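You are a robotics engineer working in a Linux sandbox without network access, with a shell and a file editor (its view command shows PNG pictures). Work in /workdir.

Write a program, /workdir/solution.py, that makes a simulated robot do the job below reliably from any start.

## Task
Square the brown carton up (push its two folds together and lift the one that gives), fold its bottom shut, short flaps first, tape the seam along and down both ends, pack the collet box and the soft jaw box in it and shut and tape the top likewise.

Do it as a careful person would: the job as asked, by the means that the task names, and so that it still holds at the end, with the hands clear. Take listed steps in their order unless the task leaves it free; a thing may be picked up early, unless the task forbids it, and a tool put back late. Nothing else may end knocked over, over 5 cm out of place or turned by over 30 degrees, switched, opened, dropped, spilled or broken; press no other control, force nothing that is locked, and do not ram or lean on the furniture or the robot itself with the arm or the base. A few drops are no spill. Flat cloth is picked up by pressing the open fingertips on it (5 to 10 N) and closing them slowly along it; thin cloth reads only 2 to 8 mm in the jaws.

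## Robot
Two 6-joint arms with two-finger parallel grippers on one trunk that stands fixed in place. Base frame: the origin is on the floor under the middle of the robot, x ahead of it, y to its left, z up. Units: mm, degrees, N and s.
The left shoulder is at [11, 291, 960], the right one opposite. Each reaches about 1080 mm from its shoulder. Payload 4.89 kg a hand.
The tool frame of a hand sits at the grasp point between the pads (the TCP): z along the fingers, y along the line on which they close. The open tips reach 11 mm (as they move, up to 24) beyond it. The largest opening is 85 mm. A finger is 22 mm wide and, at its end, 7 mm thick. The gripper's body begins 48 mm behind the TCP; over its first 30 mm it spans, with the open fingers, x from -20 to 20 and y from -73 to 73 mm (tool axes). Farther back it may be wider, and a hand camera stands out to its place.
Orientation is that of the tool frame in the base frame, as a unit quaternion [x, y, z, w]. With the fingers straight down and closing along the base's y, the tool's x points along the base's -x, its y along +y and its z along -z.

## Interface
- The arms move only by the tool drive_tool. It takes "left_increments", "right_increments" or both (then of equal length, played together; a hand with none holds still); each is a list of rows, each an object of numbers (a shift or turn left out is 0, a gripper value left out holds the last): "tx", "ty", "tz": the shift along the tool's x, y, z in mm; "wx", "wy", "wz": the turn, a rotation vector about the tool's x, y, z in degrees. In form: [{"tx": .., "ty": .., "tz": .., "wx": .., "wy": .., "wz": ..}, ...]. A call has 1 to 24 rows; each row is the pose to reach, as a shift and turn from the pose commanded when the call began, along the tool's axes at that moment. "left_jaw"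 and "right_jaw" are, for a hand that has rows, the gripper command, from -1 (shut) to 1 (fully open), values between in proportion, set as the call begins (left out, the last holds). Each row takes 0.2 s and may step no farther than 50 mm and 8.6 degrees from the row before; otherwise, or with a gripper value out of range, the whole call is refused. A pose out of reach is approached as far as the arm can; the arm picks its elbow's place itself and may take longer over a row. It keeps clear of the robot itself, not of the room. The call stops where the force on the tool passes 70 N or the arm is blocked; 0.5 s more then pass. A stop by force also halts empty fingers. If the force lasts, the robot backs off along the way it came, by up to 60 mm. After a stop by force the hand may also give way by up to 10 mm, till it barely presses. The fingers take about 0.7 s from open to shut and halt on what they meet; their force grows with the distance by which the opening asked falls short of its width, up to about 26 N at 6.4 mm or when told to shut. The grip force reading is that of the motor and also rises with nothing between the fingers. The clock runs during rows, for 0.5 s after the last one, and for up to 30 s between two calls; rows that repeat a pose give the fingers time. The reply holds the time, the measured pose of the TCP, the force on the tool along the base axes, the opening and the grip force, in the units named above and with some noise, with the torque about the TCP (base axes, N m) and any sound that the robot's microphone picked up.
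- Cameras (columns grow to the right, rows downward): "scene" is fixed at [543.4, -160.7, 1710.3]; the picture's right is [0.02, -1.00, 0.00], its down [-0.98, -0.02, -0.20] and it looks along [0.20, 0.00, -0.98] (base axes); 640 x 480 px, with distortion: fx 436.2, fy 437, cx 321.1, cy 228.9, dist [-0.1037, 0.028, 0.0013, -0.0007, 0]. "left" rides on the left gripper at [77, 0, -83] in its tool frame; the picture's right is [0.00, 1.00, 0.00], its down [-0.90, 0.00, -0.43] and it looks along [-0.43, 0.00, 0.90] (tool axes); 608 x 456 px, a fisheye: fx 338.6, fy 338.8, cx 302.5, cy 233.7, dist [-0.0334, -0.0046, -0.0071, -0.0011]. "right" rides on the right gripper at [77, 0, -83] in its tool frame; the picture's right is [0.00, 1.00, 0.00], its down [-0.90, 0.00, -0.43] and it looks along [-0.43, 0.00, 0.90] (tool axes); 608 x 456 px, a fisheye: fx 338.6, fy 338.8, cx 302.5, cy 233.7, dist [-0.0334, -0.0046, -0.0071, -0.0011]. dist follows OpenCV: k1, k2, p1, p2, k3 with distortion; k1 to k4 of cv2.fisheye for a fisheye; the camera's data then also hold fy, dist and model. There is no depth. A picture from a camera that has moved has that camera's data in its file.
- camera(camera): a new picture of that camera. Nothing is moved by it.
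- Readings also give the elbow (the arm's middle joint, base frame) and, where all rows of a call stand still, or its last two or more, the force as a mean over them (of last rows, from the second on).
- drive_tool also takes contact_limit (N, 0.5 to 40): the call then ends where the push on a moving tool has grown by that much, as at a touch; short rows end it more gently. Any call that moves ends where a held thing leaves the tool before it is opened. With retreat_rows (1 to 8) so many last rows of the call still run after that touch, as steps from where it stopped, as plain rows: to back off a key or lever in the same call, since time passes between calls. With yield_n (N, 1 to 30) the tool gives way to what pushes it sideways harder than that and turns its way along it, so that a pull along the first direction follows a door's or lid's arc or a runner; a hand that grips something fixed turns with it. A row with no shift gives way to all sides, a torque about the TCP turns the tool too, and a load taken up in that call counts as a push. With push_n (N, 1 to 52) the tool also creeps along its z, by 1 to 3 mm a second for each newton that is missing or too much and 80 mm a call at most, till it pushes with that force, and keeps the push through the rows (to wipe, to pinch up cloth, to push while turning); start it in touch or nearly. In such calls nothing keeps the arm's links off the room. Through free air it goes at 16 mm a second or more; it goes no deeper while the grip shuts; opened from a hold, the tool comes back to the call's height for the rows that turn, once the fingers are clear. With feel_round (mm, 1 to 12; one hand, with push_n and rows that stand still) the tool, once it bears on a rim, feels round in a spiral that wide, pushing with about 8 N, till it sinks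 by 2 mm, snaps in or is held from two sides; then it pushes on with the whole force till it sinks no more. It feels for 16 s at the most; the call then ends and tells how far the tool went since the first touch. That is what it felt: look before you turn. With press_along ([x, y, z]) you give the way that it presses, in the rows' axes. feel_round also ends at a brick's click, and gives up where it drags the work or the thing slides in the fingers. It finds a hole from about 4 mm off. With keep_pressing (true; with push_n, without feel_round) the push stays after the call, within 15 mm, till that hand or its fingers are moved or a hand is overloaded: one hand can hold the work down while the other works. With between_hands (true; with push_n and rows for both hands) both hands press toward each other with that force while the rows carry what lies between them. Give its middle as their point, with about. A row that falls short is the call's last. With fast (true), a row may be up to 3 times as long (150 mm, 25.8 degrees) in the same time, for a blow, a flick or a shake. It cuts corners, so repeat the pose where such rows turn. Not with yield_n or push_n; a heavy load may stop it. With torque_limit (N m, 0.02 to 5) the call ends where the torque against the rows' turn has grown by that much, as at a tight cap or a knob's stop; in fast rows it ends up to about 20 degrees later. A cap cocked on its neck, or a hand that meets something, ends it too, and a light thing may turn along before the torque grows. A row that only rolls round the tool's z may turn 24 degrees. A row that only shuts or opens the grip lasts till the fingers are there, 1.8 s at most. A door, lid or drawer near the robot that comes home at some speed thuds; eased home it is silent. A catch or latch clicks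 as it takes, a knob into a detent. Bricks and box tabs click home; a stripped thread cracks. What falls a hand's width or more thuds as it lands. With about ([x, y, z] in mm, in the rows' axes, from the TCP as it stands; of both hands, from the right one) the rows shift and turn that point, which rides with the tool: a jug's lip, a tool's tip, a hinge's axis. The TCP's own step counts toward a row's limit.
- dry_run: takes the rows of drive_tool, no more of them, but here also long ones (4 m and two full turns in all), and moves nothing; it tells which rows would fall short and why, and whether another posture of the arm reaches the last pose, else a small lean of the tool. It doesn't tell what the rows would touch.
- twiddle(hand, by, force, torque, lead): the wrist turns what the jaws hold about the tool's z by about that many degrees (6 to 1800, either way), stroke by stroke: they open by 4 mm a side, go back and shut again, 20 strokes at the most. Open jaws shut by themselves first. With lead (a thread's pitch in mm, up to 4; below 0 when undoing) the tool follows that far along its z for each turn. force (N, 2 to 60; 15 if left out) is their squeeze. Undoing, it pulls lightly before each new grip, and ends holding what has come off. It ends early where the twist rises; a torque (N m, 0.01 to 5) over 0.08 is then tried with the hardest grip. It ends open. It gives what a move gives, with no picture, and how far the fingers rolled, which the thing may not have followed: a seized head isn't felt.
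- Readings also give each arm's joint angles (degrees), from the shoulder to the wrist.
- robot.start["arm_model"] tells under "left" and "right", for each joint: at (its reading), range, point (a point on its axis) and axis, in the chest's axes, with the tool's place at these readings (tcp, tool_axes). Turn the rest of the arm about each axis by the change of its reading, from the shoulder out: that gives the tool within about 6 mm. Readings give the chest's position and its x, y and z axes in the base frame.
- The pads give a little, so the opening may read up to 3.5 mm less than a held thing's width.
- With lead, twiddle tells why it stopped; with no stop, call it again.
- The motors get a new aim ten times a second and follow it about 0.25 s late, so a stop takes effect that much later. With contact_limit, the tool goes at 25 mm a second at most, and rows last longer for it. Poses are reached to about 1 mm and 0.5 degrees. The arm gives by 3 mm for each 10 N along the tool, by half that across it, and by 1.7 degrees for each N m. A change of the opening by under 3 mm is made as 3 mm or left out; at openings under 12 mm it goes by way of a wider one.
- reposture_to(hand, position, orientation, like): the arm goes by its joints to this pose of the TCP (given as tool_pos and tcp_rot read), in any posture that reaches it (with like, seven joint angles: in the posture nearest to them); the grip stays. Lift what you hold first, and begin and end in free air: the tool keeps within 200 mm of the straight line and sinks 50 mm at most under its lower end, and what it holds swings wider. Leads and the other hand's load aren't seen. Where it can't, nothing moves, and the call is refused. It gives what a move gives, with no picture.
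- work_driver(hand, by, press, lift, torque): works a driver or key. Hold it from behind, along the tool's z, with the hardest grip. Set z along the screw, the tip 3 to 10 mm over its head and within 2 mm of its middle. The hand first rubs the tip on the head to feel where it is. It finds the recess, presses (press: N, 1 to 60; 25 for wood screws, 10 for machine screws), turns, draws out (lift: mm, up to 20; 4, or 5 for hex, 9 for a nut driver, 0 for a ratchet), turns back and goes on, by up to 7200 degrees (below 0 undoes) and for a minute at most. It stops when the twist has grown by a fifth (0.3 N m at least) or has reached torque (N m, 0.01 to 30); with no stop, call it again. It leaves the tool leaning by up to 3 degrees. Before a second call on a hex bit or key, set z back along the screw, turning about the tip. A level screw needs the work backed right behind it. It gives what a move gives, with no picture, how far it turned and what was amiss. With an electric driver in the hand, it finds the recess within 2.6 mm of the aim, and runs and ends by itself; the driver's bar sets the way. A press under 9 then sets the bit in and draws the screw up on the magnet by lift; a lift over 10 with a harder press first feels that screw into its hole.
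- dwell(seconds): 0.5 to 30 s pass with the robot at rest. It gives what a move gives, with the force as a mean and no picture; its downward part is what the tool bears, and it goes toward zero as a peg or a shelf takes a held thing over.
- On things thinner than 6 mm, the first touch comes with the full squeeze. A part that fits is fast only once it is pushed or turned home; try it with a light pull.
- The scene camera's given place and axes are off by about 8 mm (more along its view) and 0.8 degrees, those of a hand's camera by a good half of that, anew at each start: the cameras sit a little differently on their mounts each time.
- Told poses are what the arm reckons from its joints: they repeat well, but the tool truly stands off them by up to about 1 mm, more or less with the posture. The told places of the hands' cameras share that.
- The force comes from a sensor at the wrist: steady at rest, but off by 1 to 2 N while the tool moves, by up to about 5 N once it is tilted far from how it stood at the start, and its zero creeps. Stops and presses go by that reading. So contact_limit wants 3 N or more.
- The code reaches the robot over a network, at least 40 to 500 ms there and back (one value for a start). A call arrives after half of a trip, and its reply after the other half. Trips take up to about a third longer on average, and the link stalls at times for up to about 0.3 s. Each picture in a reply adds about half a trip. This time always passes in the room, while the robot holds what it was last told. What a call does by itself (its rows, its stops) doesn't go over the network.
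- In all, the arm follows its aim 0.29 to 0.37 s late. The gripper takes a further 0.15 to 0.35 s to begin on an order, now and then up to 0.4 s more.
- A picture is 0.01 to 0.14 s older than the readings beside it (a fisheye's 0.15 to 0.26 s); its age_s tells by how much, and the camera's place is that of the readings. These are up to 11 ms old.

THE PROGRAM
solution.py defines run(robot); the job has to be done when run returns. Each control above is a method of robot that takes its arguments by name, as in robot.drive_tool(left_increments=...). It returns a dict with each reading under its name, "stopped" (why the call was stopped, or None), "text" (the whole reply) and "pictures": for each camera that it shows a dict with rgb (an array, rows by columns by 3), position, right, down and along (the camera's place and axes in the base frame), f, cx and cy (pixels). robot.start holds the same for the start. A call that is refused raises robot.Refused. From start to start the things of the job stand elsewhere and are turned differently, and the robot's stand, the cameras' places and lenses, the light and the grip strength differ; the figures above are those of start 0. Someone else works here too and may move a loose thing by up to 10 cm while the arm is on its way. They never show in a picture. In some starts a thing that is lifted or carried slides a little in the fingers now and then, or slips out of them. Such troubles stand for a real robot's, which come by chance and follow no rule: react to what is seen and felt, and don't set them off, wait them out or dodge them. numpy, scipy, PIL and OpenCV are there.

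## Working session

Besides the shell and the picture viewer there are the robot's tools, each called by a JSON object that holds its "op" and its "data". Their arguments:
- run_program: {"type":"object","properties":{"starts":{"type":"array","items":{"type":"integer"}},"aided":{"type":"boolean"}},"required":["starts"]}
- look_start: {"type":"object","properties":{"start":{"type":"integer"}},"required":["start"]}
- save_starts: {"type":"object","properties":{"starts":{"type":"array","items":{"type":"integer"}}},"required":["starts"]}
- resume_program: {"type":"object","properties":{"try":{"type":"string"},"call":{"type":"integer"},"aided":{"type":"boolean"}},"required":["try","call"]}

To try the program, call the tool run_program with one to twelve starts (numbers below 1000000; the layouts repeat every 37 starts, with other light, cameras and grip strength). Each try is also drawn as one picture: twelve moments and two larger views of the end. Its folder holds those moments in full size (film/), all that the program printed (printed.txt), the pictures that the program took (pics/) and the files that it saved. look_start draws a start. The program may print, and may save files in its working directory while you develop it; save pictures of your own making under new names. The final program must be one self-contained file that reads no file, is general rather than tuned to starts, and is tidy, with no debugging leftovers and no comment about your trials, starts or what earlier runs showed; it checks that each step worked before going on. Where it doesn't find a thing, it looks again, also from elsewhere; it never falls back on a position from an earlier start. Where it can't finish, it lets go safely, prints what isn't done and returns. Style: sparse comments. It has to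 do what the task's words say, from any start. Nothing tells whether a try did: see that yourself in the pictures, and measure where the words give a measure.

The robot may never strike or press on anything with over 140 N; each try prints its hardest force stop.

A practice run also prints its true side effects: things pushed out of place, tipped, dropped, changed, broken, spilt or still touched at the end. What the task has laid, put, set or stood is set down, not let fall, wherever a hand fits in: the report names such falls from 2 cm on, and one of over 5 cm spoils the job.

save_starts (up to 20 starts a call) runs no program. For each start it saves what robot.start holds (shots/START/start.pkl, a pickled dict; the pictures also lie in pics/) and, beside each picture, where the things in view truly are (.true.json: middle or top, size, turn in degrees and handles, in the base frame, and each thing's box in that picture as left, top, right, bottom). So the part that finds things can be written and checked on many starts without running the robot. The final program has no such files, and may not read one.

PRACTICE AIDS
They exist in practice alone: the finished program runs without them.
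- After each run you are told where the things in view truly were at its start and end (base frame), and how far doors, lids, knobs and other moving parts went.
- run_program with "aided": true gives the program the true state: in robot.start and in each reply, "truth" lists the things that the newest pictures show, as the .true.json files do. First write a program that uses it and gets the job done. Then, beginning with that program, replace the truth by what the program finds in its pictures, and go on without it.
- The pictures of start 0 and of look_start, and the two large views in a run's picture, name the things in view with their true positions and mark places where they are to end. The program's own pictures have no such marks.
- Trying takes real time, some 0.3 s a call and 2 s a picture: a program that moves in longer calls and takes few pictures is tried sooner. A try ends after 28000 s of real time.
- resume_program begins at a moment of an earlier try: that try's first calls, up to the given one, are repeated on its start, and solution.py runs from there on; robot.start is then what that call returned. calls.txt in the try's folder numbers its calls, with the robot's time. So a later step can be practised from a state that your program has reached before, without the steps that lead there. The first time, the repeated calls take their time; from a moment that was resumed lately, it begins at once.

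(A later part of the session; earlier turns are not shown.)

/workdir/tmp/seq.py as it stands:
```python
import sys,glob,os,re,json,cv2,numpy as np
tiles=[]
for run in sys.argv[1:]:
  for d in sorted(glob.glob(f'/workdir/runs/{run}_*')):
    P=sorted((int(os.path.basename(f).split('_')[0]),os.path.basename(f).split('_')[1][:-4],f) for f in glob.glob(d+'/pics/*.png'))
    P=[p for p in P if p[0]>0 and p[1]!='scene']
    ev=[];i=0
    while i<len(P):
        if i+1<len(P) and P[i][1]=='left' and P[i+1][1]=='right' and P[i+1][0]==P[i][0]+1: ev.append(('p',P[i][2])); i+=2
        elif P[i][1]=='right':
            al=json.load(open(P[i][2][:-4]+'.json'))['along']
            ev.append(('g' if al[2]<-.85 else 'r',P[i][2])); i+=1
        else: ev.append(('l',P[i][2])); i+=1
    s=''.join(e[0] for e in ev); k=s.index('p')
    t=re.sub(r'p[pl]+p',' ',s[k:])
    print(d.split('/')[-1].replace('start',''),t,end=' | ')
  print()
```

View /workdir/tmp/ver0.png

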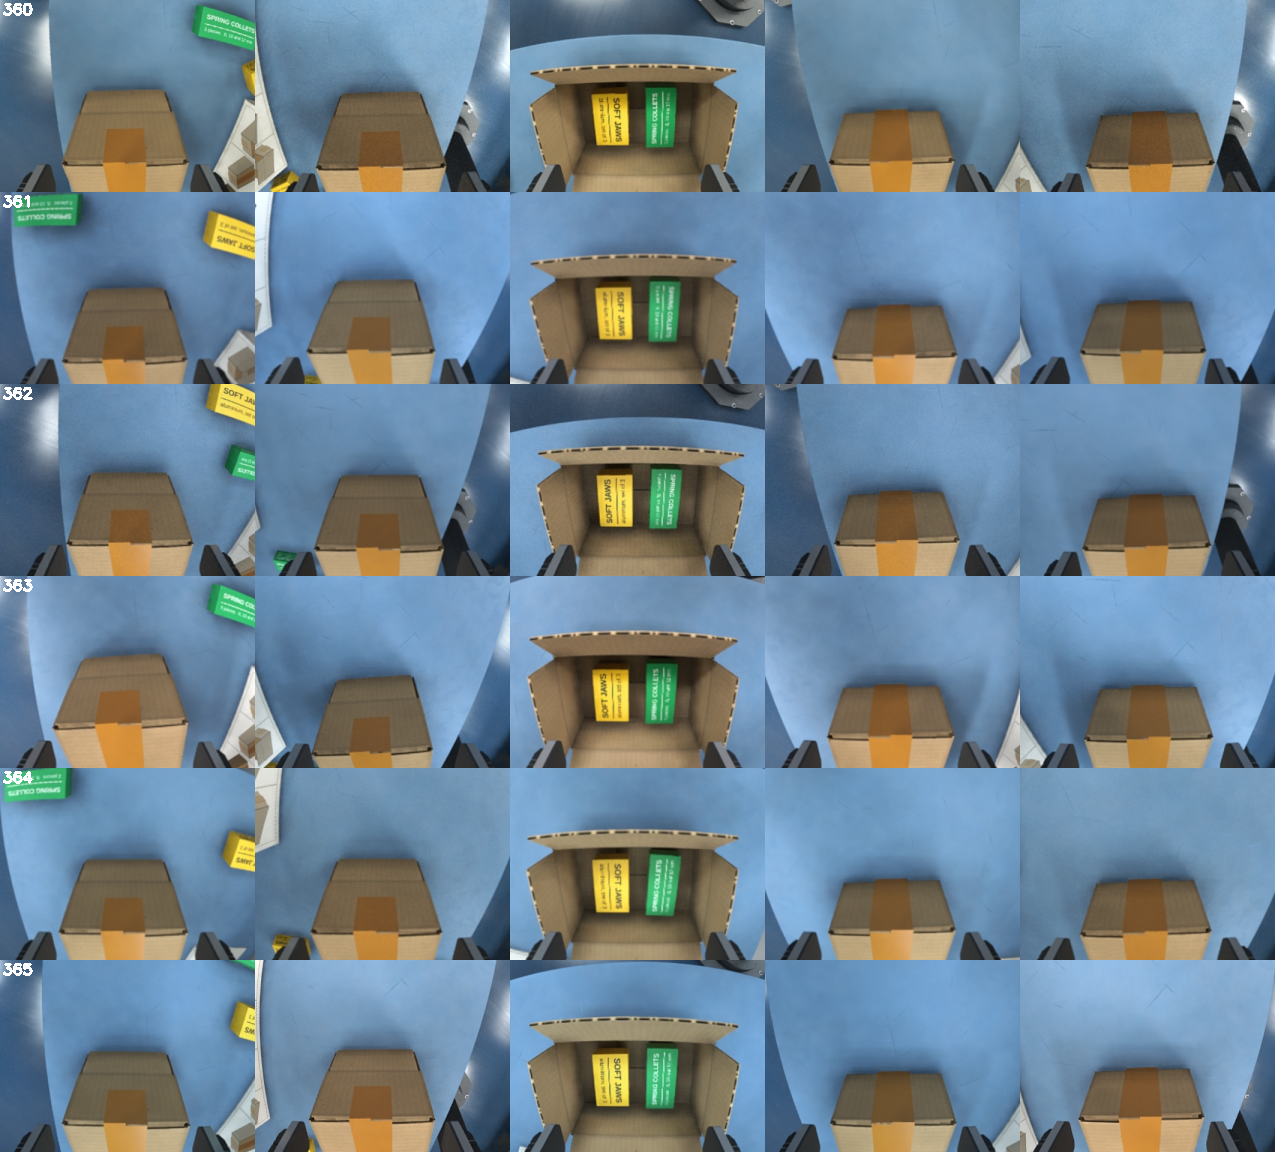

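View /workdir/tmp/ver1.png

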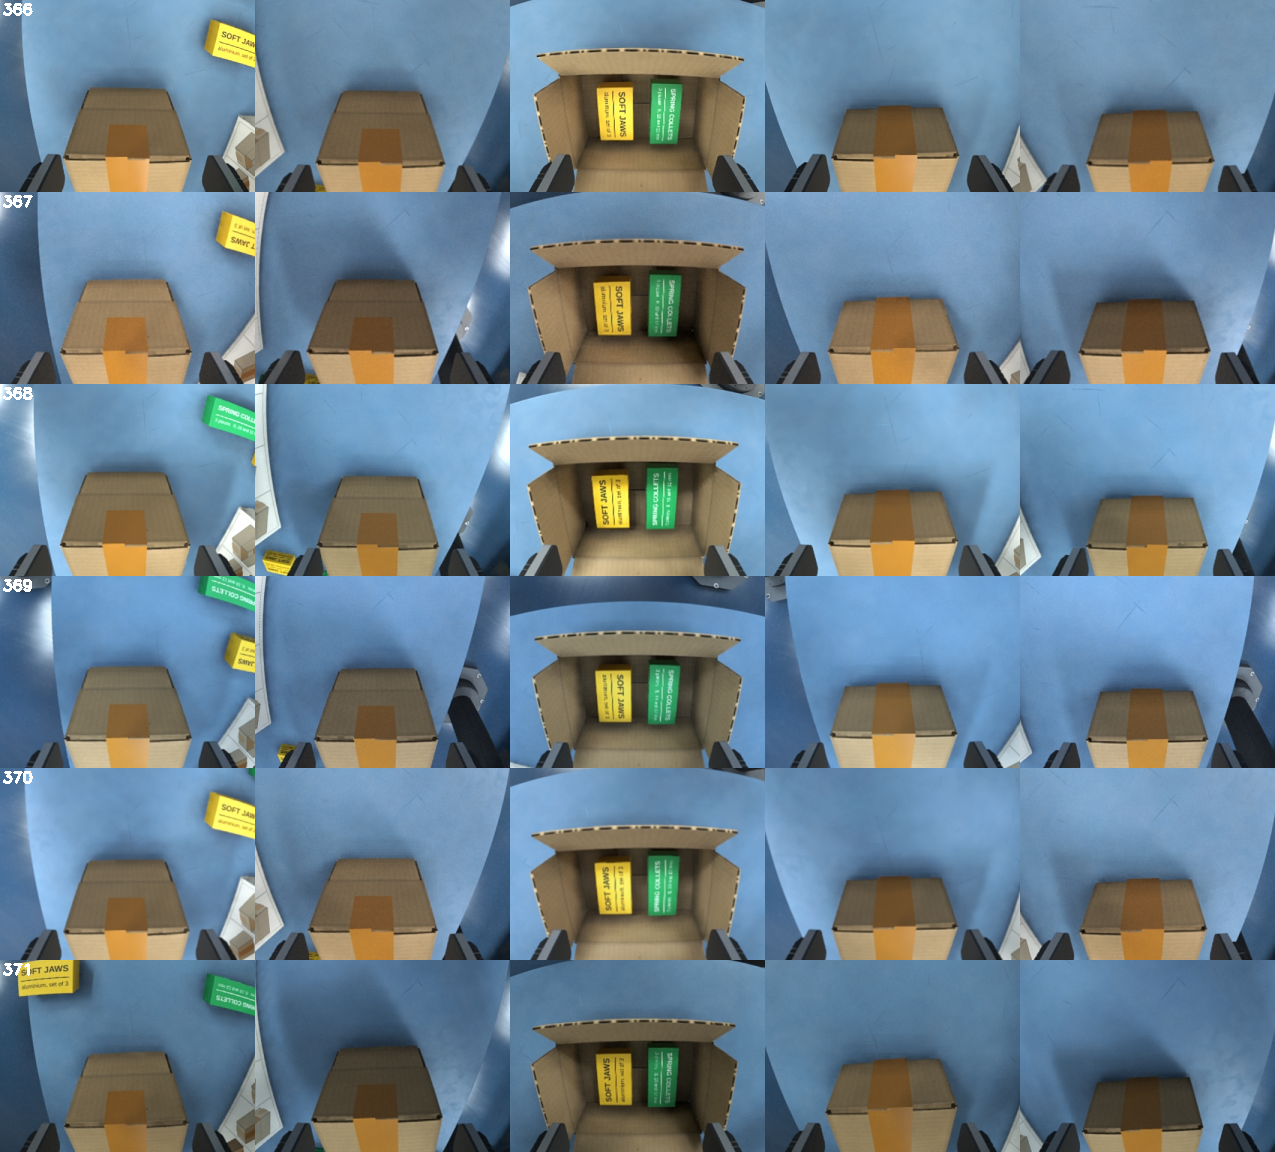

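View /workdir/tmp/a.png

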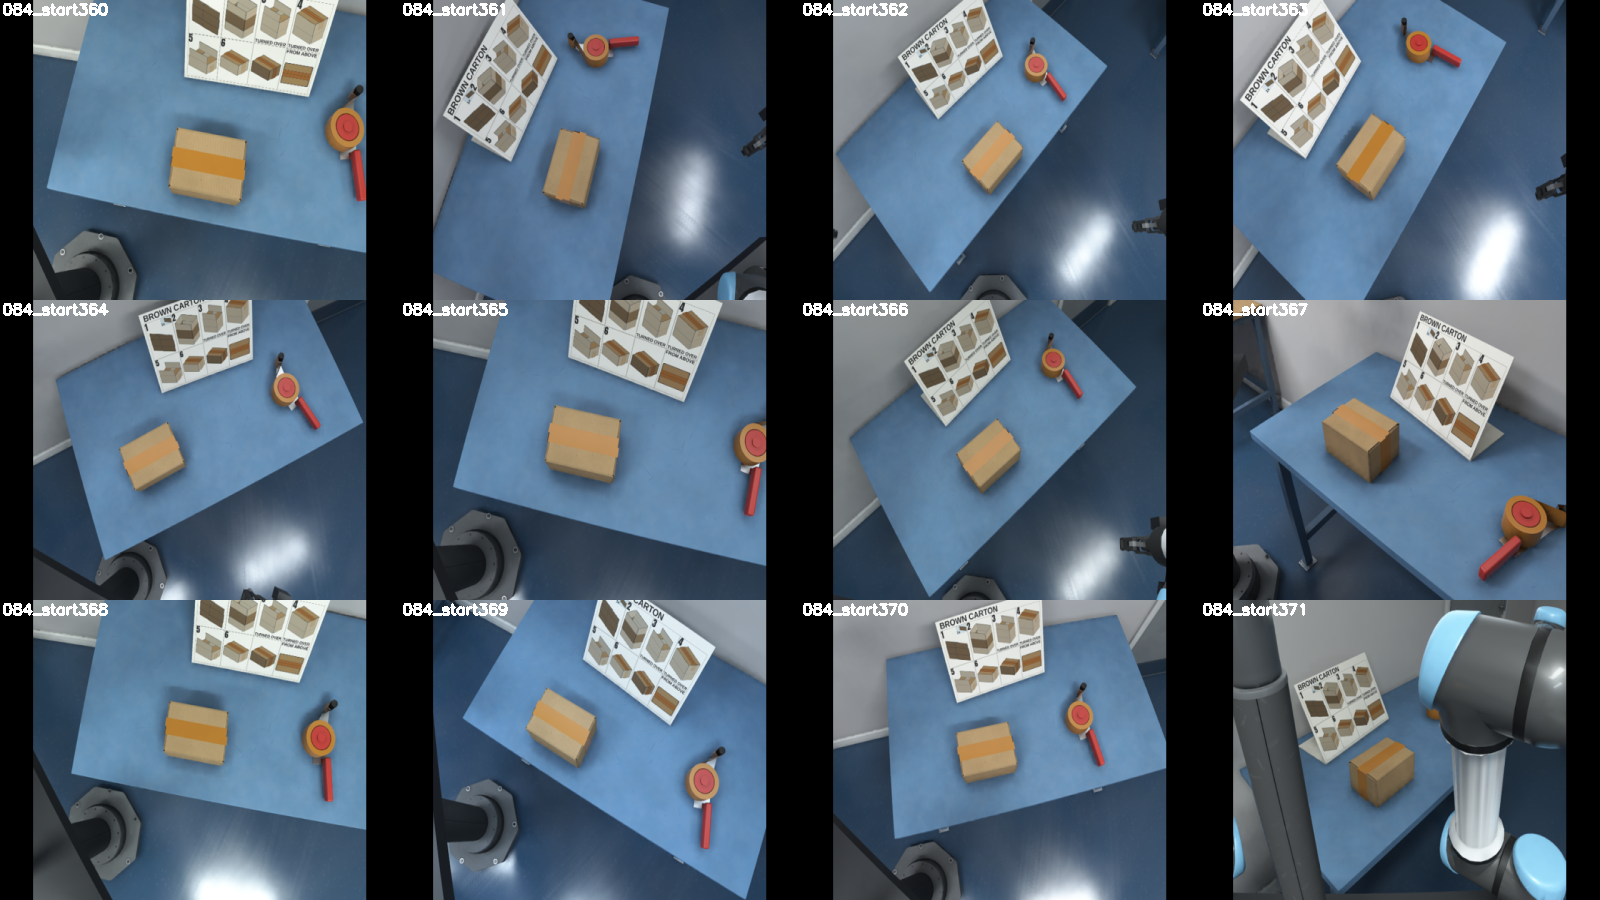

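{"op": "run_program", "data": {"starts": [372,373,374,375,376,377,378,379,380,381,382,383]}}

```text
start 372: the program ran to its end; ended at 907 s after 431 calls; force stops 0; side effects: carton gun on the floor; picture: runs/085_start372/film.png
truly, at the start (base frame, mm): brown carton middle [716.0, 44.0, 742.0], turned -37.0 degrees; collet box middle [540.0, 147.0, 758.0], turned 147.0 degrees; brown carton inside top [689.0, 9.0, 813.0], turned -37.0 degrees; soft jaw box middle [704.0, 347.0, 760.0], turned 162.0 degrees; brown carton back bottom flap middle [775.0, -110.0, 751.0], turned to 0.0 degrees (shut 90.0, open 0.0); brown carton front bottom flap middle [664.0, -24.0, 742.0], turned to 0.0 degrees (shut 90.0, open 0.0); brown carton back wall middle [827.0, -41.0, 751.0], turned to 178.0 degrees (shut 90.0, open 0.0); brown carton left bottom flap middle [642.0, -3.0, 748.0], turned to 0.0 degrees (shut 90.0, open 0.0); red tape gun middle [982.0, -185.0, 769.0], turned 73.0 degrees; brown carton left wall middle [692.0, 62.0, 748.0], turned to 2.0 degrees (shut 90.0, open 0.0); brown carton back top flap middle [880.0, 27.0, 751.0], turned to 0.0 degrees (shut 90.0, open 0.0); brown carton front top flap middle [769.0, 113.0, 742.0], turned to 0.0 degrees (shut 90.0, open 0.0); brown carton left top flap middle [743.0, 128.0, 748.0], turned to 0.0 degrees (shut 90.0, open 0.0)
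truly, at the end (base frame, mm): brown carton middle [586.0, -56.0, 861.0], turned -38.0 degrees; collet box middle [580.0, 281.0, 758.0], turned -135.0 degrees; brown carton inside top [631.0, 1.0, 906.0], turned -38.0 degrees; soft jaw box middle [704.0, 347.0, 760.0], turned 162.0 degrees
truly, parts that move: brown carton back bottom flap turns from 90 (shut) to 0 (open) degrees: 0 at the start, 0 to 90.3 on the way, 53.2 at the end; brown carton front bottom flap turns from 90 (shut) to 0 (open) degrees: 0 at the start, 0 to 90.3 on the way, 53.2 at the end; brown carton back wall turns from 90 (shut) to 0 (open) degrees: 178 at the start, 45 to 178 on the way, 92.3 at the end; brown carton left bottom flap turns from 90 (shut) to 0 (open) degrees: 0 at the start, 0 to 149.3 on the way, 89.6 at the end; brown carton left wall turns from 90 (shut) to 0 (open) degrees: 2 at the start, 2 to 135 on the way, 87.7 at the end; brown carton back top flap turns from 90 (shut) to 0 (open) degrees: 0 at the start, -0.2 to 0.5 on the way, 0.5 at the end; brown carton front top flap turns from 90 (shut) to 0 (open) degrees: 0 at the start, 0 to 1.5 on the way, 1.1 at the end; brown carton left top flap turns from 90 (shut) to 0 (open) degrees: 0 at the start, 0 to 0 on the way, 0 at the end
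Stopped, since the tape gun is not in sight. Not done: tape the bottom, turn it over, pack the boxes, fold the top, tape the top, put the tape gun back.

start 373: the program ran to its end; ended at 1029 s after 440 calls; force stops 0; side effects: none; picture: runs/085_start373/film.png
truly, at the start (base frame, mm): brown carton middle [755.0, -187.0, 742.0], turned -61.0 degrees; collet box middle [561.0, -94.0, 758.0], turned 84.0 degrees; brown carton inside top [716.0, -208.0, 813.0], turned -61.0 degrees; soft jaw box middle [649.0, -5.0, 760.0], turned -134.0 degrees; brown carton left bottom flap middle [668.0, -200.0, 748.0], turned to 0.0 degrees (shut 90.0, open 0.0); brown carton front bottom flap middle [679.0, -228.0, 742.0], turned to 0.0 degrees (shut 90.0, open 0.0); brown carton left wall middle [740.0, -160.0, 748.0], turned to 2.0 degrees (shut 90.0, open 0.0); brown carton back bottom flap middle [746.0, -351.0, 751.0], turned to 0.0 degrees (shut 90.0, open 0.0); brown carton left top flap middle [812.0, -121.0, 748.0], turned to 0.0 degrees (shut 90.0, open 0.0); brown carton front top flap middle [830.0, -145.0, 742.0], turned to 0.0 degrees (shut 90.0, open 0.0)
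truly, at the end (base frame, mm): brown carton middle [743.0, 12.0, 792.0], turned -46.0 degrees
truly, parts that move: brown carton left bottom flap turns from 90 (shut) to 0 (open) degrees: 0 at the start, 0 to 153.1 on the way, 89.7 at the end; brown carton front bottom flap turns from 90 (shut) to 0 (open) degrees: 0 at the start, 0 to 90.4 on the way, 90 at the end; brown carton left wall turns from 90 (shut) to 0 (open) degrees: 2 at the start, 2 to 135 on the way, 88.2 at the end; brown carton back bottom flap turns from 90 (shut) to 0 (open) degrees: 0 at the start, 0 to 90.4 on the way, 90 at the end; brown carton left top flap turns from 90 (shut) to 0 (open) degrees: 0 at the start, 0 to 117.3 on the way, 89.9 at the end; brown carton front top flap turns from 90 (shut) to 0 (open) degrees: 0 at the start, -44.1 to 90.3 on the way, 90.2 at the end; brown carton back wall turns from 90 (shut) to 0 (open) degrees: 178 at the start, 45 to 178 on the way, 91.8 at the end; brown carton back top flap turns from 90 (shut) to 0 (open) degrees: 0 at the start, -46.3 to 90.3 on the way, 90.1 at the end
The carton is packed and taped.

start 374: the program ran to its end; ended at 1059 s after 425 calls; force stops 0; side effects: none; picture: runs/085_start374/film.png
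truly, at the start (base frame, mm): brown carton middle [682.0, -95.0, 742.0], turned -45.0 degrees; collet box middle [539.0, -20.0, 758.0], turned -142.0 degrees; brown carton inside top [651.0, -127.0, 813.0], turned -45.0 degrees; soft jaw box middle [639.0, 161.0, 760.0], turned -160.0 degrees; brown carton back bottom flap middle [720.0, -255.0, 751.0], turned to 0.0 degrees (shut 90.0, open 0.0); brown carton back wall middle [781.0, -194.0, 751.0], turned to 178.0 degrees (shut 90.0, open 0.0); brown carton front bottom flap middle [621.0, -157.0, 742.0], turned to 0.0 degrees (shut 90.0, open 0.0); brown carton left top flap middle [719.0, -16.0, 748.0], turned to 0.0 degrees (shut 90.0, open 0.0); brown carton left bottom flap middle [603.0, -132.0, 748.0], turned to 0.0 degrees (shut 90.0, open 0.0); brown carton left wall middle [661.0, -74.0, 748.0], turned to 2.0 degrees (shut 90.0, open 0.0); brown carton front top flap middle [743.0, -34.0, 742.0], turned to 0.0 degrees (shut 90.0, open 0.0); brown carton back top flap middle [842.0, -133.0, 751.0], turned to 0.0 degrees (shut 90.0, open 0.0); red tape gun middle [969.0, -341.0, 769.0], turned 55.0 degrees
truly, at the end (base frame, mm): brown carton middle [698.0, -31.0, 792.0], turned -45.0 degrees
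truly, parts that move: brown carton back bottom flap turns from 90 (shut) to 0 (open) degrees: 0 at the start, 0 to 90.4 on the way, 90 at the end; brown carton back wall turns from 90 (shut) to 0 (open) degrees: 178 at the start, 45 to 178 on the way, 91.3 at the end; brown carton front bottom flap turns from 90 (shut) to 0 (open) degrees: 0 at the start, 0 to 90.5 on the way, 90 at the end; brown carton left top flap turns from 90 (shut) to 0 (open) degrees: 0 at the start, 0 to 116.8 on the way, 89.9 at the end; brown carton left bottom flap turns from 90 (shut) to 0 (open) degrees: 0 at the start, 0 to 155.8 on the way, 89.7 at the end; brown carton left wall turns from 90 (shut) to 0 (open) degrees: 2 at the start, 2 to 135 on the way, 88.7 at the end; brown carton front top flap turns from 90 (shut) to 0 (open) degrees: 0 at the start, -48.2 to 90.3 on the way, 90.2 at the end; brown carton back top flap turns from 90 (shut) to 0 (open) degrees: 0 at the start, -42.8 to 90.3 on the way, 90.1 at the end
The carton is packed and taped.

start 375: the program ran to its end; ended at 1205 s after 493 calls; force stops 0; side effects: none; picture: runs/085_start375/film.png
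truly, at the start (base frame, mm): brown carton middle [702.0, -193.0, 742.0], turned -31.0 degrees; collet box middle [549.0, 81.0, 758.0], turned -102.0 degrees; brown carton inside top [678.0, -231.0, 813.0], turned -31.0 degrees; soft jaw box middle [719.0, 53.0, 760.0], turned -139.0 degrees; brown carton left bottom flap middle [633.0, -247.0, 748.0], turned to 0.0 degrees (shut 90.0, open 0.0); brown carton front bottom flap middle [657.0, -267.0, 742.0], turned to 0.0 degrees (shut 90.0, open 0.0); brown carton back bottom flap middle [776.0, -339.0, 751.0], turned to 0.0 degrees (shut 90.0, open 0.0); brown carton left top flap middle [719.0, -107.0, 748.0], turned to 0.0 degrees (shut 90.0, open 0.0); brown carton front top flap middle [747.0, -119.0, 742.0], turned to 0.0 degrees (shut 90.0, open 0.0); brown carton left wall middle [676.0, -177.0, 748.0], turned to 2.0 degrees (shut 90.0, open 0.0); brown carton back wall middle [821.0, -266.0, 751.0], turned to 178.0 degrees (shut 90.0, open 0.0)
truly, at the end (base frame, mm): brown carton middle [716.0, 26.0, 792.0], turned -42.0 degrees
truly, parts that move: brown carton left bottom flap turns from 90 (shut) to 0 (open) degrees: 0 at the start, 0 to 147.7 on the way, 89.7 at the end; brown carton front bottom flap turns from 90 (shut) to 0 (open) degrees: 0 at the start, 0 to 90.4 on the way, 90 at the end; brown carton back bottom flap turns from 90 (shut) to 0 (open) degrees: 0 at the start, 0 to 90.3 on the way, 90 at the end; brown carton left top flap turns from 90 (shut) to 0 (open) degrees: 0 at the start, 0 to 117.2 on the way, 89.8 at the end; brown carton front top flap turns from 90 (shut) to 0 (open) degrees: 0 at the start, -50.1 to 90.2 on the way, 90.1 at the end; brown carton left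 wall turns from 90 (shut) to 0 (open) degrees: 2 at the start, 2 to 135 on the way, 87.9 at the end; brown carton back wall turns from 90 (shut) to 0 (open) degrees: 178 at the start, 45 to 178 on the way, 92.1 at the end; brown carton back top flap turns from 90 (shut) to 0 (open) degrees: 0 at the start, -41.2 to 90.3 on the way, 90 at the end
The carton is packed and taped.

start 376: the program ran to its end; ended at 1152 s after 447 calls; force stops 0; side effects: none; picture: runs/085_start376/film.png
truly, at the start (base frame, mm): brown carton middle [794.0, -87.0, 742.0], turned -50.0 degrees; collet box middle [530.0, -38.0, 758.0], turned -154.0 degrees; brown carton inside top [760.0, -116.0, 813.0], turned -50.0 degrees; soft jaw box middle [647.0, 30.0, 760.0], turned -108.0 degrees; brown carton back bottom flap middle [818.0, -250.0, 751.0], turned to 0.0 degrees (shut 90.0, open 0.0); brown carton front bottom flap middle [728.0, -143.0, 742.0], turned to 0.0 degrees (shut 90.0, open 0.0); brown carton left bottom flap middle [711.0, -117.0, 748.0], turned to 0.0 degrees (shut 90.0, open 0.0); brown carton left top flap middle [838.0, -11.0, 748.0], turned to 0.0 degrees (shut 90.0, open 0.0); brown carton back wall middle [884.0, -194.0, 751.0], turned to 178.0 degrees (shut 90.0, open 0.0); brown carton left wall middle [774.0, -64.0, 748.0], turned to 2.0 degrees (shut 90.0, open 0.0); brown carton front top flap middle [860.0, -31.0, 742.0], turned to 0.0 degrees (shut 90.0, open 0.0); leaflet middle [1047.0, 93.0, 873.0], turned -44.0 degrees; brown carton back top flap middle [950.0, -139.0, 751.0], turned to 0.0 degrees (shut 90.0, open 0.0)
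truly, at the end (base frame, mm): brown carton middle [743.0, 14.0, 792.0], turned -46.0 degrees
truly, parts that move: brown carton back bottom flap turns from 90 (shut) to 0 (open) degrees: 0 at the start, 0 to 90.3 on the way, 90 at the end; brown carton front bottom flap turns from 90 (shut) to 0 (open) degrees: 0 at the start, 0 to 90.3 on the way, 90 at the end; brown carton left bottom flap turns from 90 (shut) to 0 (open) degrees: 0 at the start, 0 to 150.6 on the way, 89.7 at the end; brown carton left top flap turns from 90 (shut) to 0 (open) degrees: 0 at the start, 0 to 116.6 on the way, 89.9 at the end; brown carton back wall turns from 90 (shut) to 0 (open) degrees: 178 at the start, 45 to 178 on the way, 92 at the end; brown carton left wall turns from 90 (shut) to 0 (open) degrees: 2 at the start, 2 to 135 on the way, 88 at the end; brown carton front top flap turns from 90 (shut) to 0 (open) degrees: 0 at the start, -44.2 to 90.3 on the way, 90.2 at the end; brown carton back top flap turns from 90 (shut) to 0 (open) degrees: 0 at the start, -47 to 90.3 on the way, 90.1 at the end
The carton is packed and taped.

start 377: the program ran to its end; ended at 948 s after 426 calls; force stops 0; side effects: none; picture: runs/085_start377/film.png
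truly, at the start (base frame, mm): brown carton middle [735.0, -122.0, 742.0], turned -43.0 degrees; collet box middle [587.0, -14.0, 758.0], turned 111.0 degrees; brown carton inside top [705.0, -155.0, 813.0], turned -43.0 degrees; soft jaw box middle [544.0, 136.0, 760.0], turned 4.0 degrees; brown carton front bottom flap middle [677.0, -185.0, 742.0], turned to 0.0 degrees (shut 90.0, open 0.0); brown carton left bottom flap middle [657.0, -162.0, 748.0], turned to 0.0 degrees (shut 90.0, open 0.0); brown carton back bottom flap middle [779.0, -281.0, 751.0], turned to 0.0 degrees (shut 90.0, open 0.0); brown carton left wall middle [713.0, -102.0, 748.0], turned to 2.0 degrees (shut 90.0, open 0.0); brown carton back wall middle [838.0, -217.0, 751.0], turned to 178.0 degrees (shut 90.0, open 0.0); brown carton left top flap middle [769.0, -41.0, 748.0], turned to 0.0 degrees (shut 90.0, open 0.0); brown carton front top flap middle [794.0, -59.0, 742.0], turned to 0.0 degrees (shut 90.0, open 0.0)
truly, at the end (base frame, mm): brown carton middle [703.0, -25.0, 792.0], turned -45.0 degrees
truly, parts that move: brown carton front bottom flap turns from 90 (shut) to 0 (open) degrees: 0 at the start, 0 to 90.4 on the way, 90 at the end; brown carton left bottom flap turns from 90 (shut) to 0 (open) degrees: 0 at the start, 0 to 153.2 on the way, 89.7 at the end; brown carton back bottom flap turns from 90 (shut) to 0 (open) degrees: 0 at the start, 0 to 90.4 on the way, 90 at the end; brown carton left wall turns from 90 (shut) to 0 (open) degrees: 2 at the start, 2 to 135 on the way, 88.1 at the end; brown carton back wall turns from 90 (shut) to 0 (open) degrees: 178 at the start, 45 to 178 on the way, 91.9 at the end; brown carton left top flap turns from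 90 (shut) to 0 (open) degrees: 0 at the start, 0 to 117.8 on the way, 89.9 at the end; brown carton front top flap turns from 90 (shut) to 0 (open) degrees: 0 at the start, -48.5 to 90.3 on the way, 90.2 at the end; brown carton back top flap turns from 90 (shut) to 0 (open) degrees: 0 at the start, -42.5 to 90.3 on the way, 90.1 at the end
The carton is packed and taped.

start 378: the program ran to its end; ended at 966 s after 424 calls; force stops 0; side effects: none; picture: runs/085_start378/film.png
truly, at the start (base frame, mm): brown carton middle [655.0, -152.0, 742.0], turned -39.0 degrees; collet box middle [530.0, -50.0, 758.0], turned -134.0 degrees; brown carton inside top [627.0, -187.0, 813.0], turned -39.0 degrees; soft jaw box middle [641.0, 155.0, 760.0], turned 78.0 degrees; brown carton left top flap middle [682.0, -69.0, 748.0], turned to 0.0 degrees (shut 90.0, open 0.0); brown carton front top flap middle [708.0, -85.0, 742.0], turned to 0.0 degrees (shut 90.0, open 0.0); brown carton left wall middle [631.0, -133.0, 748.0], turned to 2.0 degrees (shut 90.0, open 0.0); brown carton left bottom flap middle [580.0, -198.0, 748.0], turned to 0.0 degrees (shut 90.0, open 0.0); brown carton front bottom flap middle [601.0, -220.0, 742.0], turned to 0.0 degrees (shut 90.0, open 0.0); brown carton back bottom flap middle [710.0, -307.0, 751.0], turned to 0.0 degrees (shut 90.0, open 0.0); leaflet middle [939.0, 143.0, 873.0], turned -53.0 degrees; brown carton back wall middle [764.0, -239.0, 751.0], turned to 178.0 degrees (shut 90.0, open 0.0); brown carton back top flap middle [818.0, -172.0, 751.0], turned to 0.0 degrees (shut 90.0, open 0.0)
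truly, at the end (base frame, mm): brown carton middle [710.0, -6.0, 792.0], turned -46.0 degrees
truly, parts that move: brown carton left top flap turns from 90 (shut) to 0 (open) degrees: 0 at the start, 0 to 116.3 on the way, 89.8 at the end; brown carton front top flap turns from 90 (shut) to 0 (open) degrees: 0 at the start, -49.4 to 90.2 on the way, 90.1 at the end; brown carton left wall turns from 90 (shut) to 0 (open) degrees: 2 at the start, 2 to 135 on the way, 89 at the end; brown carton left bottom flap turns from 90 (shut) to 0 (open) degrees: 0 at the start, 0 to 144.3 on the way, 89.7 at the end; brown carton front bottom flap turns from 90 (shut) to 0 (open) degrees: 0 at the start, 0 to 90.4 on the way, 90 at the end; brown carton back bottom flap turns from 90 (shut) to 0 (open) degrees: 0 at the start, 0 to 90.4 on the way, 90 at the end; brown carton back wall turns from 90 (shut) to 0 (open) degrees: 178 at the start, 45 to 178 on the way, 91 at the end; brown carton back top flap turns from 90 (shut) to 0 (open) degrees: 0 at the start, -42.7 to 90.2 on the way, 90 at the end
The carton is packed and taped.

start 379: the program ran to its end; ended at 1101 s after 407 calls; force stops 0; side effects: none; picture: runs/085_start379/film.png
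truly, at the start (base frame, mm): brown carton middle [781.0, 47.0, 742.0], turned -44.0 degrees; collet box middle [510.0, 76.0, 758.0], turned -80.0 degrees; brown carton inside top [750.0, 15.0, 813.0], turned -44.0 degrees; soft jaw box middle [617.0, 243.0, 760.0], turned 166.0 degrees; brown carton left top flap middle [816.0, 127.0, 748.0], turned to 0.0 degrees (shut 90.0, open 0.0); brown carton left wall middle [759.0, 68.0, 748.0], turned to 2.0 degrees (shut 90.0, open 0.0); brown carton left bottom flap middle [702.0, 8.0, 748.0], turned to 0.0 degrees (shut 90.0, open 0.0); brown carton front top flap middle [841.0, 109.0, 742.0], turned to 0.0 degrees (shut 90.0, open 0.0); brown carton front bottom flap middle [721.0, -16.0, 742.0], turned to 0.0 degrees (shut 90.0, open 0.0); brown carton back bottom flap middle [823.0, -112.0, 751.0], turned to 0.0 degrees (shut 90.0, open 0.0)
truly, at the end (base frame, mm): brown carton middle [750.0, 18.0, 792.0], turned -45.0 degrees
truly, parts that move: brown carton left top flap turns from 90 (shut) to 0 (open) degrees: 0 at the start, 0 to 115.8 on the way, 89.9 at the end; brown carton left wall turns from 90 (shut) to 0 (open) degrees: 2 at the start, 2 to 135 on the way, 88.1 at the end; brown carton left bottom flap turns from 90 (shut) to 0 (open) degrees: 0 at the start, 0 to 148.1 on the way, 89.7 at the end; brown carton front top flap turns from 90 (shut) to 0 (open) degrees: 0 at the start, -41.2 to 90.3 on the way, 90.2 at the end; brown carton front bottom flap turns from 90 (shut) to 0 (open) degrees: 0 at the start, 0 to 90.3 on the way, 90 at the end; brown carton back bottom flap turns from 90 (shut) to 0 (open) degrees: 0 at the start, 0 to 90.4 on the way, 90 at the end; brown carton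 back wall turns from 90 (shut) to 0 (open) degrees: 178 at the start, 45 to 178 on the way, 91.9 at the end; brown carton back top flap turns from 90 (shut) to 0 (open) degrees: 0 at the start, -50 to 90.3 on the way, 90 at the end
The carton is packed and taped.

start 380: the program ran to its end; ended at 1031 s after 449 calls; force stops 0; side effects: none; picture: runs/085_start380/film.png
truly, at the start (base frame, mm): brown carton middle [826.0, -157.0, 742.0], turned -65.0 degrees; collet box middle [532.0, 65.0, 758.0], turned 51.0 degrees; brown carton inside top [786.0, -176.0, 813.0], turned -65.0 degrees; soft jaw box middle [736.0, 77.0, 760.0], turned -156.0 degrees; brown carton front bottom flap middle [748.0, -194.0, 742.0], turned to 0.0 degrees (shut 90.0, open 0.0); brown carton left bottom flap middle [739.0, -165.0, 748.0], turned to 0.0 degrees (shut 90.0, open 0.0); brown carton back bottom flap middle [808.0, -321.0, 751.0], turned to 0.0 degrees (shut 90.0, open 0.0); brown carton left wall middle [813.0, -130.0, 748.0], turned to 2.0 degrees (shut 90.0, open 0.0); brown carton back wall middle [886.0, -284.0, 751.0], turned to 178.0 degrees (shut 90.0, open 0.0)
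truly, at the end (base frame, mm): brown carton middle [720.0, -11.0, 792.0], turned -45.0 degrees
truly, parts that move: brown carton front bottom flap turns from 90 (shut) to 0 (open) degrees: 0 at the start, 0 to 90.4 on the way, 90 at the end; brown carton left bottom flap turns from 90 (shut) to 0 (open) degrees: 0 at the start, 0 to 142.8 on the way, 89.7 at the end; brown carton back bottom flap turns from 90 (shut) to 0 (open) degrees: 0 at the start, 0 to 90.4 on the way, 90 at the end; brown carton left wall turns from 90 (shut) to 0 (open) degrees: 2 at the start, 2 to 135 on the way, 88.8 at the end; brown carton back wall turns from 90 (shut) to 0 (open) degrees: 178 at the start, 45 to 178 on the way, 91.2 at the end; brown carton left top flap turns from 90 (shut) to 0 (open) degrees: 0 at the start, 0 to 116.9 on the way, 89.9 at the end; brown carton front top flap turns from 90 (shut) to 0 (open) degrees: 0 at the start, -42.1 to 90.3 on the way, 90.2 at the end; brown carton back top flap turns from 90 (shut) to 0 (open) degrees: 0 at the start, -50.1 to 90.3 on the way, 90.1 at the end
The carton is packed and taped.

start 381: the program ran to its end; ended at 977 s after 408 calls; force stops 0; side effects: none; picture: runs/085_start381/film.png
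truly, at the start (base frame, mm): brown carton middle [753.0, -25.0, 742.0], turned -45.0 degrees; collet box middle [544.0, 38.0, 758.0], turned -22.0 degrees; brown carton inside top [722.0, -56.0, 813.0], turned -45.0 degrees; soft jaw box middle [642.0, 238.0, 760.0], turned 148.0 degrees; brown carton back bottom flap middle [791.0, -185.0, 751.0], turned to 0.0 degrees (shut 90.0, open 0.0); brown carton front bottom flap middle [692.0, -86.0, 742.0], turned to 0.0 degrees (shut 90.0, open 0.0); brown carton left bottom flap middle [673.0, -62.0, 748.0], turned to 0.0 degrees (shut 90.0, open 0.0); brown carton back wall middle [852.0, -124.0, 751.0], turned to 178.0 degrees (shut 90.0, open 0.0); brown carton left wall middle [732.0, -3.0, 748.0], turned to 2.0 degrees (shut 90.0, open 0.0); brown carton back top flap middle [913.0, -63.0, 751.0], turned to 0.0 degrees (shut 90.0, open 0.0); brown carton front top flap middle [814.0, 36.0, 742.0], turned to 0.0 degrees (shut 90.0, open 0.0); brown carton left top flap middle [790.0, 55.0, 748.0], turned to 0.0 degrees (shut 90.0, open 0.0); red tape gun middle [1039.0, -270.0, 769.0], turned 55.0 degrees
truly, at the end (base frame, mm): brown carton middle [750.0, 23.0, 792.0], turned -45.0 degrees
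truly, parts that move: brown carton back bottom flap turns from 90 (shut) to 0 (open) degrees: 0 at the start, 0 to 90.4 on the way, 90 at the end; brown carton front bottom flap turns from 90 (shut) to 0 (open) degrees: 0 at the start, 0 to 90.4 on the way, 90 at the end; brown carton left bottom flap turns from 90 (shut) to 0 (open) degrees: 0 at the start, 0 to 149.3 on the way, 89.7 at the end; brown carton back wall turns from 90 (shut) to 0 (open) degrees: 178 at the start, 45 to 178 on the way, 92.1 at the end; brown carton left wall turns from 90 (shut) to 0 (open) degrees: 2 at the start, 2 to 135 on the way, 87.9 at the end; brown carton back top flap turns from 90 (shut) to 0 (open) degrees: 0 at the start, -48.6 to 90.3 on the way, 90.1 at the end; brown carton front top flap turns from 90 (shut) to 0 (open) degrees: 0 at the start, -42.2 to 90.3 on the way, 90.2 at the end; brown carton left top flap turns from 90 (shut) to 0 (open) degrees: 0 at the start, 0 to 117 on the way, 89.9 at the end
The carton is packed and taped.

start 382: the program ran to its end; ended at 1039 s after 450 calls; force stops 0; side effects: none; picture: runs/085_start382/film.png
truly, at the start (base frame, mm): brown carton middle [788.0, -60.0, 742.0], turned -45.0 degrees; collet box middle [650.0, 105.0, 758.0], turned -54.0 degrees; brown carton inside top [757.0, -92.0, 813.0], turned -45.0 degrees; soft jaw box middle [706.0, 231.0, 760.0], turned -72.0 degrees; brown carton left bottom flap middle [709.0, -97.0, 748.0], turned to 0.0 degrees (shut 90.0, open 0.0); brown carton front bottom flap middle [727.0, -121.0, 742.0], turned to 0.0 degrees (shut 90.0, open 0.0); brown carton back bottom flap middle [826.0, -220.0, 751.0], turned to 0.0 degrees (shut 90.0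, open 0.0); brown carton left wall middle [767.0, -39.0, 748.0], turned to 2.0 degrees (shut 90.0, open 0.0); brown carton back wall middle [887.0, -159.0, 751.0], turned to 178.0 degrees (shut 90.0, open 0.0); brown carton left top flap middle [825.0, 19.0, 748.0], turned to 0.0 degrees (shut 90.0, open 0.0)
truly, at the end (base frame, mm): brown carton middle [747.0, 16.0, 792.0], turned -44.0 degrees
truly, parts that move: brown carton left bottom flap turns from 90 (shut) to 0 (open) degrees: 0 at the start, 0 to 160.5 on the way, 89.7 at the end; brown carton front bottom flap turns from 90 (shut) to 0 (open) degrees: 0 at the start, 0 to 90.4 on the way, 90 at the end; brown carton back bottom flap turns from 90 (shut) to 0 (open) degrees: 0 at the start, 0 to 90.4 on the way, 90 at the end; brown carton left wall turns from 90 (shut) to 0 (open) degrees: 2 at the start, 2 to 135 on the way, 88.9 at the end; brown carton back wall turns from 90 (shut) to 0 (open) degrees: 178 at the start, 45 to 178 on the way, 91.1 at the end; brown carton left top flap turns from 90 (shut) to 0 (open) degrees: 0 at the start, 0 to 118.5 on the way, 89.9 at the end; brown carton front top flap turns from 90 (shut) to 0 (open) degrees: 0 at the start, -44.5 to 90.3 on the way, 90.2 at the end; brown carton back top flap turns from 90 (shut) to 0 (open) degrees: 0 at the start, -46.7 to 90.3 on the way, 90.1 at the end
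The carton is packed and taped.

start 383: the program ran to its end; ended at 1374 s after 514 calls; force stops 0; side effects: none; picture: runs/085_start383/film.png
truly, at the start (base frame, mm): brown carton middle [691.0, -124.0, 742.0], turned 39.0 degrees; collet box middle [744.0, 165.0, 758.0], turned -31.0 degrees; brown carton inside top [719.0, -159.0, 813.0], turned 39.0 degrees; soft jaw box middle [643.0, 61.0, 760.0], turned 19.0 degrees; brown carton back top flap middle [746.0, 31.0, 751.0], turned to 0.0 degrees (shut 90.0, open 0.0); brown carton front top flap middle [637.0, -57.0, 742.0], turned to 0.0 degrees (shut 90.0, open 0.0); brown carton back wall middle [800.0, -36.0, 751.0], turned to 178.0 degrees (shut 90.0, open 0.0); brown carton left top flap middle [616.0, -79.0, 748.0], turned to 0.0 degrees (shut 90.0, open 0.0); brown carton left wall middle [668.0, -143.0, 748.0], turned to 2.0 degrees (shut 90.0, open 0.0); brown carton left bottom flap middle [720.0, -207.0, 748.0], turned to 0.0 degrees (shut 90.0, open 0.0); brown carton front bottom flap middle [745.0, -191.0, 742.0], turned to 0.0 degrees (shut 90.0, open 0.0); brown carton back bottom flap middle [854.0, -103.0, 751.0], turned to 0.0 degrees (shut 90.0, open 0.0)
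truly, at the end (base frame, mm): brown carton middle [735.0, 2.0, 792.0], turned -46.0 degrees
truly, parts that move: brown carton back top flap turns from 90 (shut) to 0 (open) degrees: 0 at the start, -40.9 to 90.3 on the way, 90 at the end; brown carton front top flap turns from 90 (shut) to 0 (open) degrees: 0 at the start, -50.4 to 90.3 on the way, 90.2 at the end; brown carton back wall turns from 90 (shut) to 0 (open) degrees: 178 at the start, 45 to 178 on the way, 91.3 at the end; brown carton left top flap turns from 90 (shut) to 0 (open) degrees: 0 at the start, 0 to 116.7 on the way, 89.9 at the end; brown carton left wall turns from 90 (shut) to 0 (open) degrees: 2 at the start, 2 to 135 on the way, 88.7 at the end; brown carton left bottom flap turns from 90 (shut) to 0 (open) degrees: 0 at the start, 0 to 143.5 on the way, 89.7 at the end; brown carton front bottom flap turns from 90 (shut) to 0 (open) degrees: 0 at the start, 0 to 90.4 on the way, 90 at the end; brown carton back bottom flap turns from 90 (shut) to 0 (open) degrees: 0 at the start, 0 to 90.3 on the way, 90 at the end
The carton is packed and taped.
```

```bash
cd /workdir; python3 tmp/seq.py 085 | cut -c1-700; ls runs/085_start372/pics | grep png | sed -n 24,50p | tr '\n' ' '; awk 'NR>=135 && NR<=215 {printf "%s %s %s|", $1,$2,substr($4,1,2)}' runs/085_start372/calls.txt
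```

```text
085_372  grlrrpglllgggglllgggglllgggglllgggglllgggglllgggglllgggglllgggglllggg | 085_373  ggrlrrrrpg grlrrrrpg | 085_374  grlrrrrpg grlrrrrpg | 085_375  ggrlrrrrpg grlrrrrpgg | 085_376  ggrlrrrrpg lr grlrrrrpgg | 085_377  grlrrrrpg grlrrrrpg | 085_378  grlrrrrpg grlrrrrpg | 085_379  grlrrrrpg grlrrrrpg | 085_380  ggrlrrrrpg grlrrrrpgg | 085_381  grlrrrrpg grlrrrrpg | 085_382  ggrlrrrrpg grlrrrrpgg | 085_383  ggrlrrrrpg grlrrrrpgg | 
137_left.png 138_right.png 150_left.png 151_right.png 163_left.png 164_right.png 174_left.png 175_right.png 179_right.png 188_right.png 191_left.png 196_right.png 199_right.png 212_left.png 213_right.png 222_right.png 224_scene.png 227_left.png 230_left.png 233_left.png 237_right.png 241_right.png 244_right.png 251_right.png 253_scene.png 256_left.png 259_left.png 135 344.2 dw|136 346.6 dr|137 348.7 dr|138 350.1 dw|139 350.4 ca|140 351.0 ca|141 357.2 dr|142 358.6 dw|143 358.9 ca|144 366.5 dr|145 367.8 dr|146 370.7 dr|147 373.5 dr|148 379.2 dr|149 381.4 dr|150 382.7 dw|151 383.1 ca|152 384.9 dr|153 386.3 dw|154 386.6 ca|155 389.2 dr|156 391.1 dr|157 392.5 dw|158 395.4 dr|159 395.8 ca|160 400.1 dr|161 400.5 ca|162 402.2 dw|163 404.5 dr|164 406.7 dr|165 408.7 dr|166 414.4 dr|167 417.4 dr|168 419.1 dr|169 421.6 dr|170 423.2 dr|171 428.1 dr|172 429.5 dw|173 429.8 ca|174 430.4 ca|175 433.0 dr|176 434.5 dr|177 436.1 dr|178 441.8 dr|179 443.9 dr|180 448.2 dr|181 449.6 dw|182 449.9 ca|183 454.4 dr|184 454.7 ca|185 458.2 dr|186 459.6 dw|187 460.0 ca|188 462.8 dr|189 464.3 dw|190 464.6 ca|191 467.2 dr|192 468.6 dw|193 468.9 ca|194 473.0 dr|195 476.8 dr|196 478.1 dw|197 478.5 ca|198 481.3 dr|199 482.6 dw|200 482.9 ca|201 485.8 dr|202 487.1 dw|203 487.5 ca|204 489.2 dr|205 490.7 dr|206 492.3 dr|207 495.2 dr|208 499.6 dr|209 501.0 dw|210 501.4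 ca|211 505.8 dr|212 506.1 ca|213 509.6 dr|214 511.0 dw|215 511.4 ca|
```

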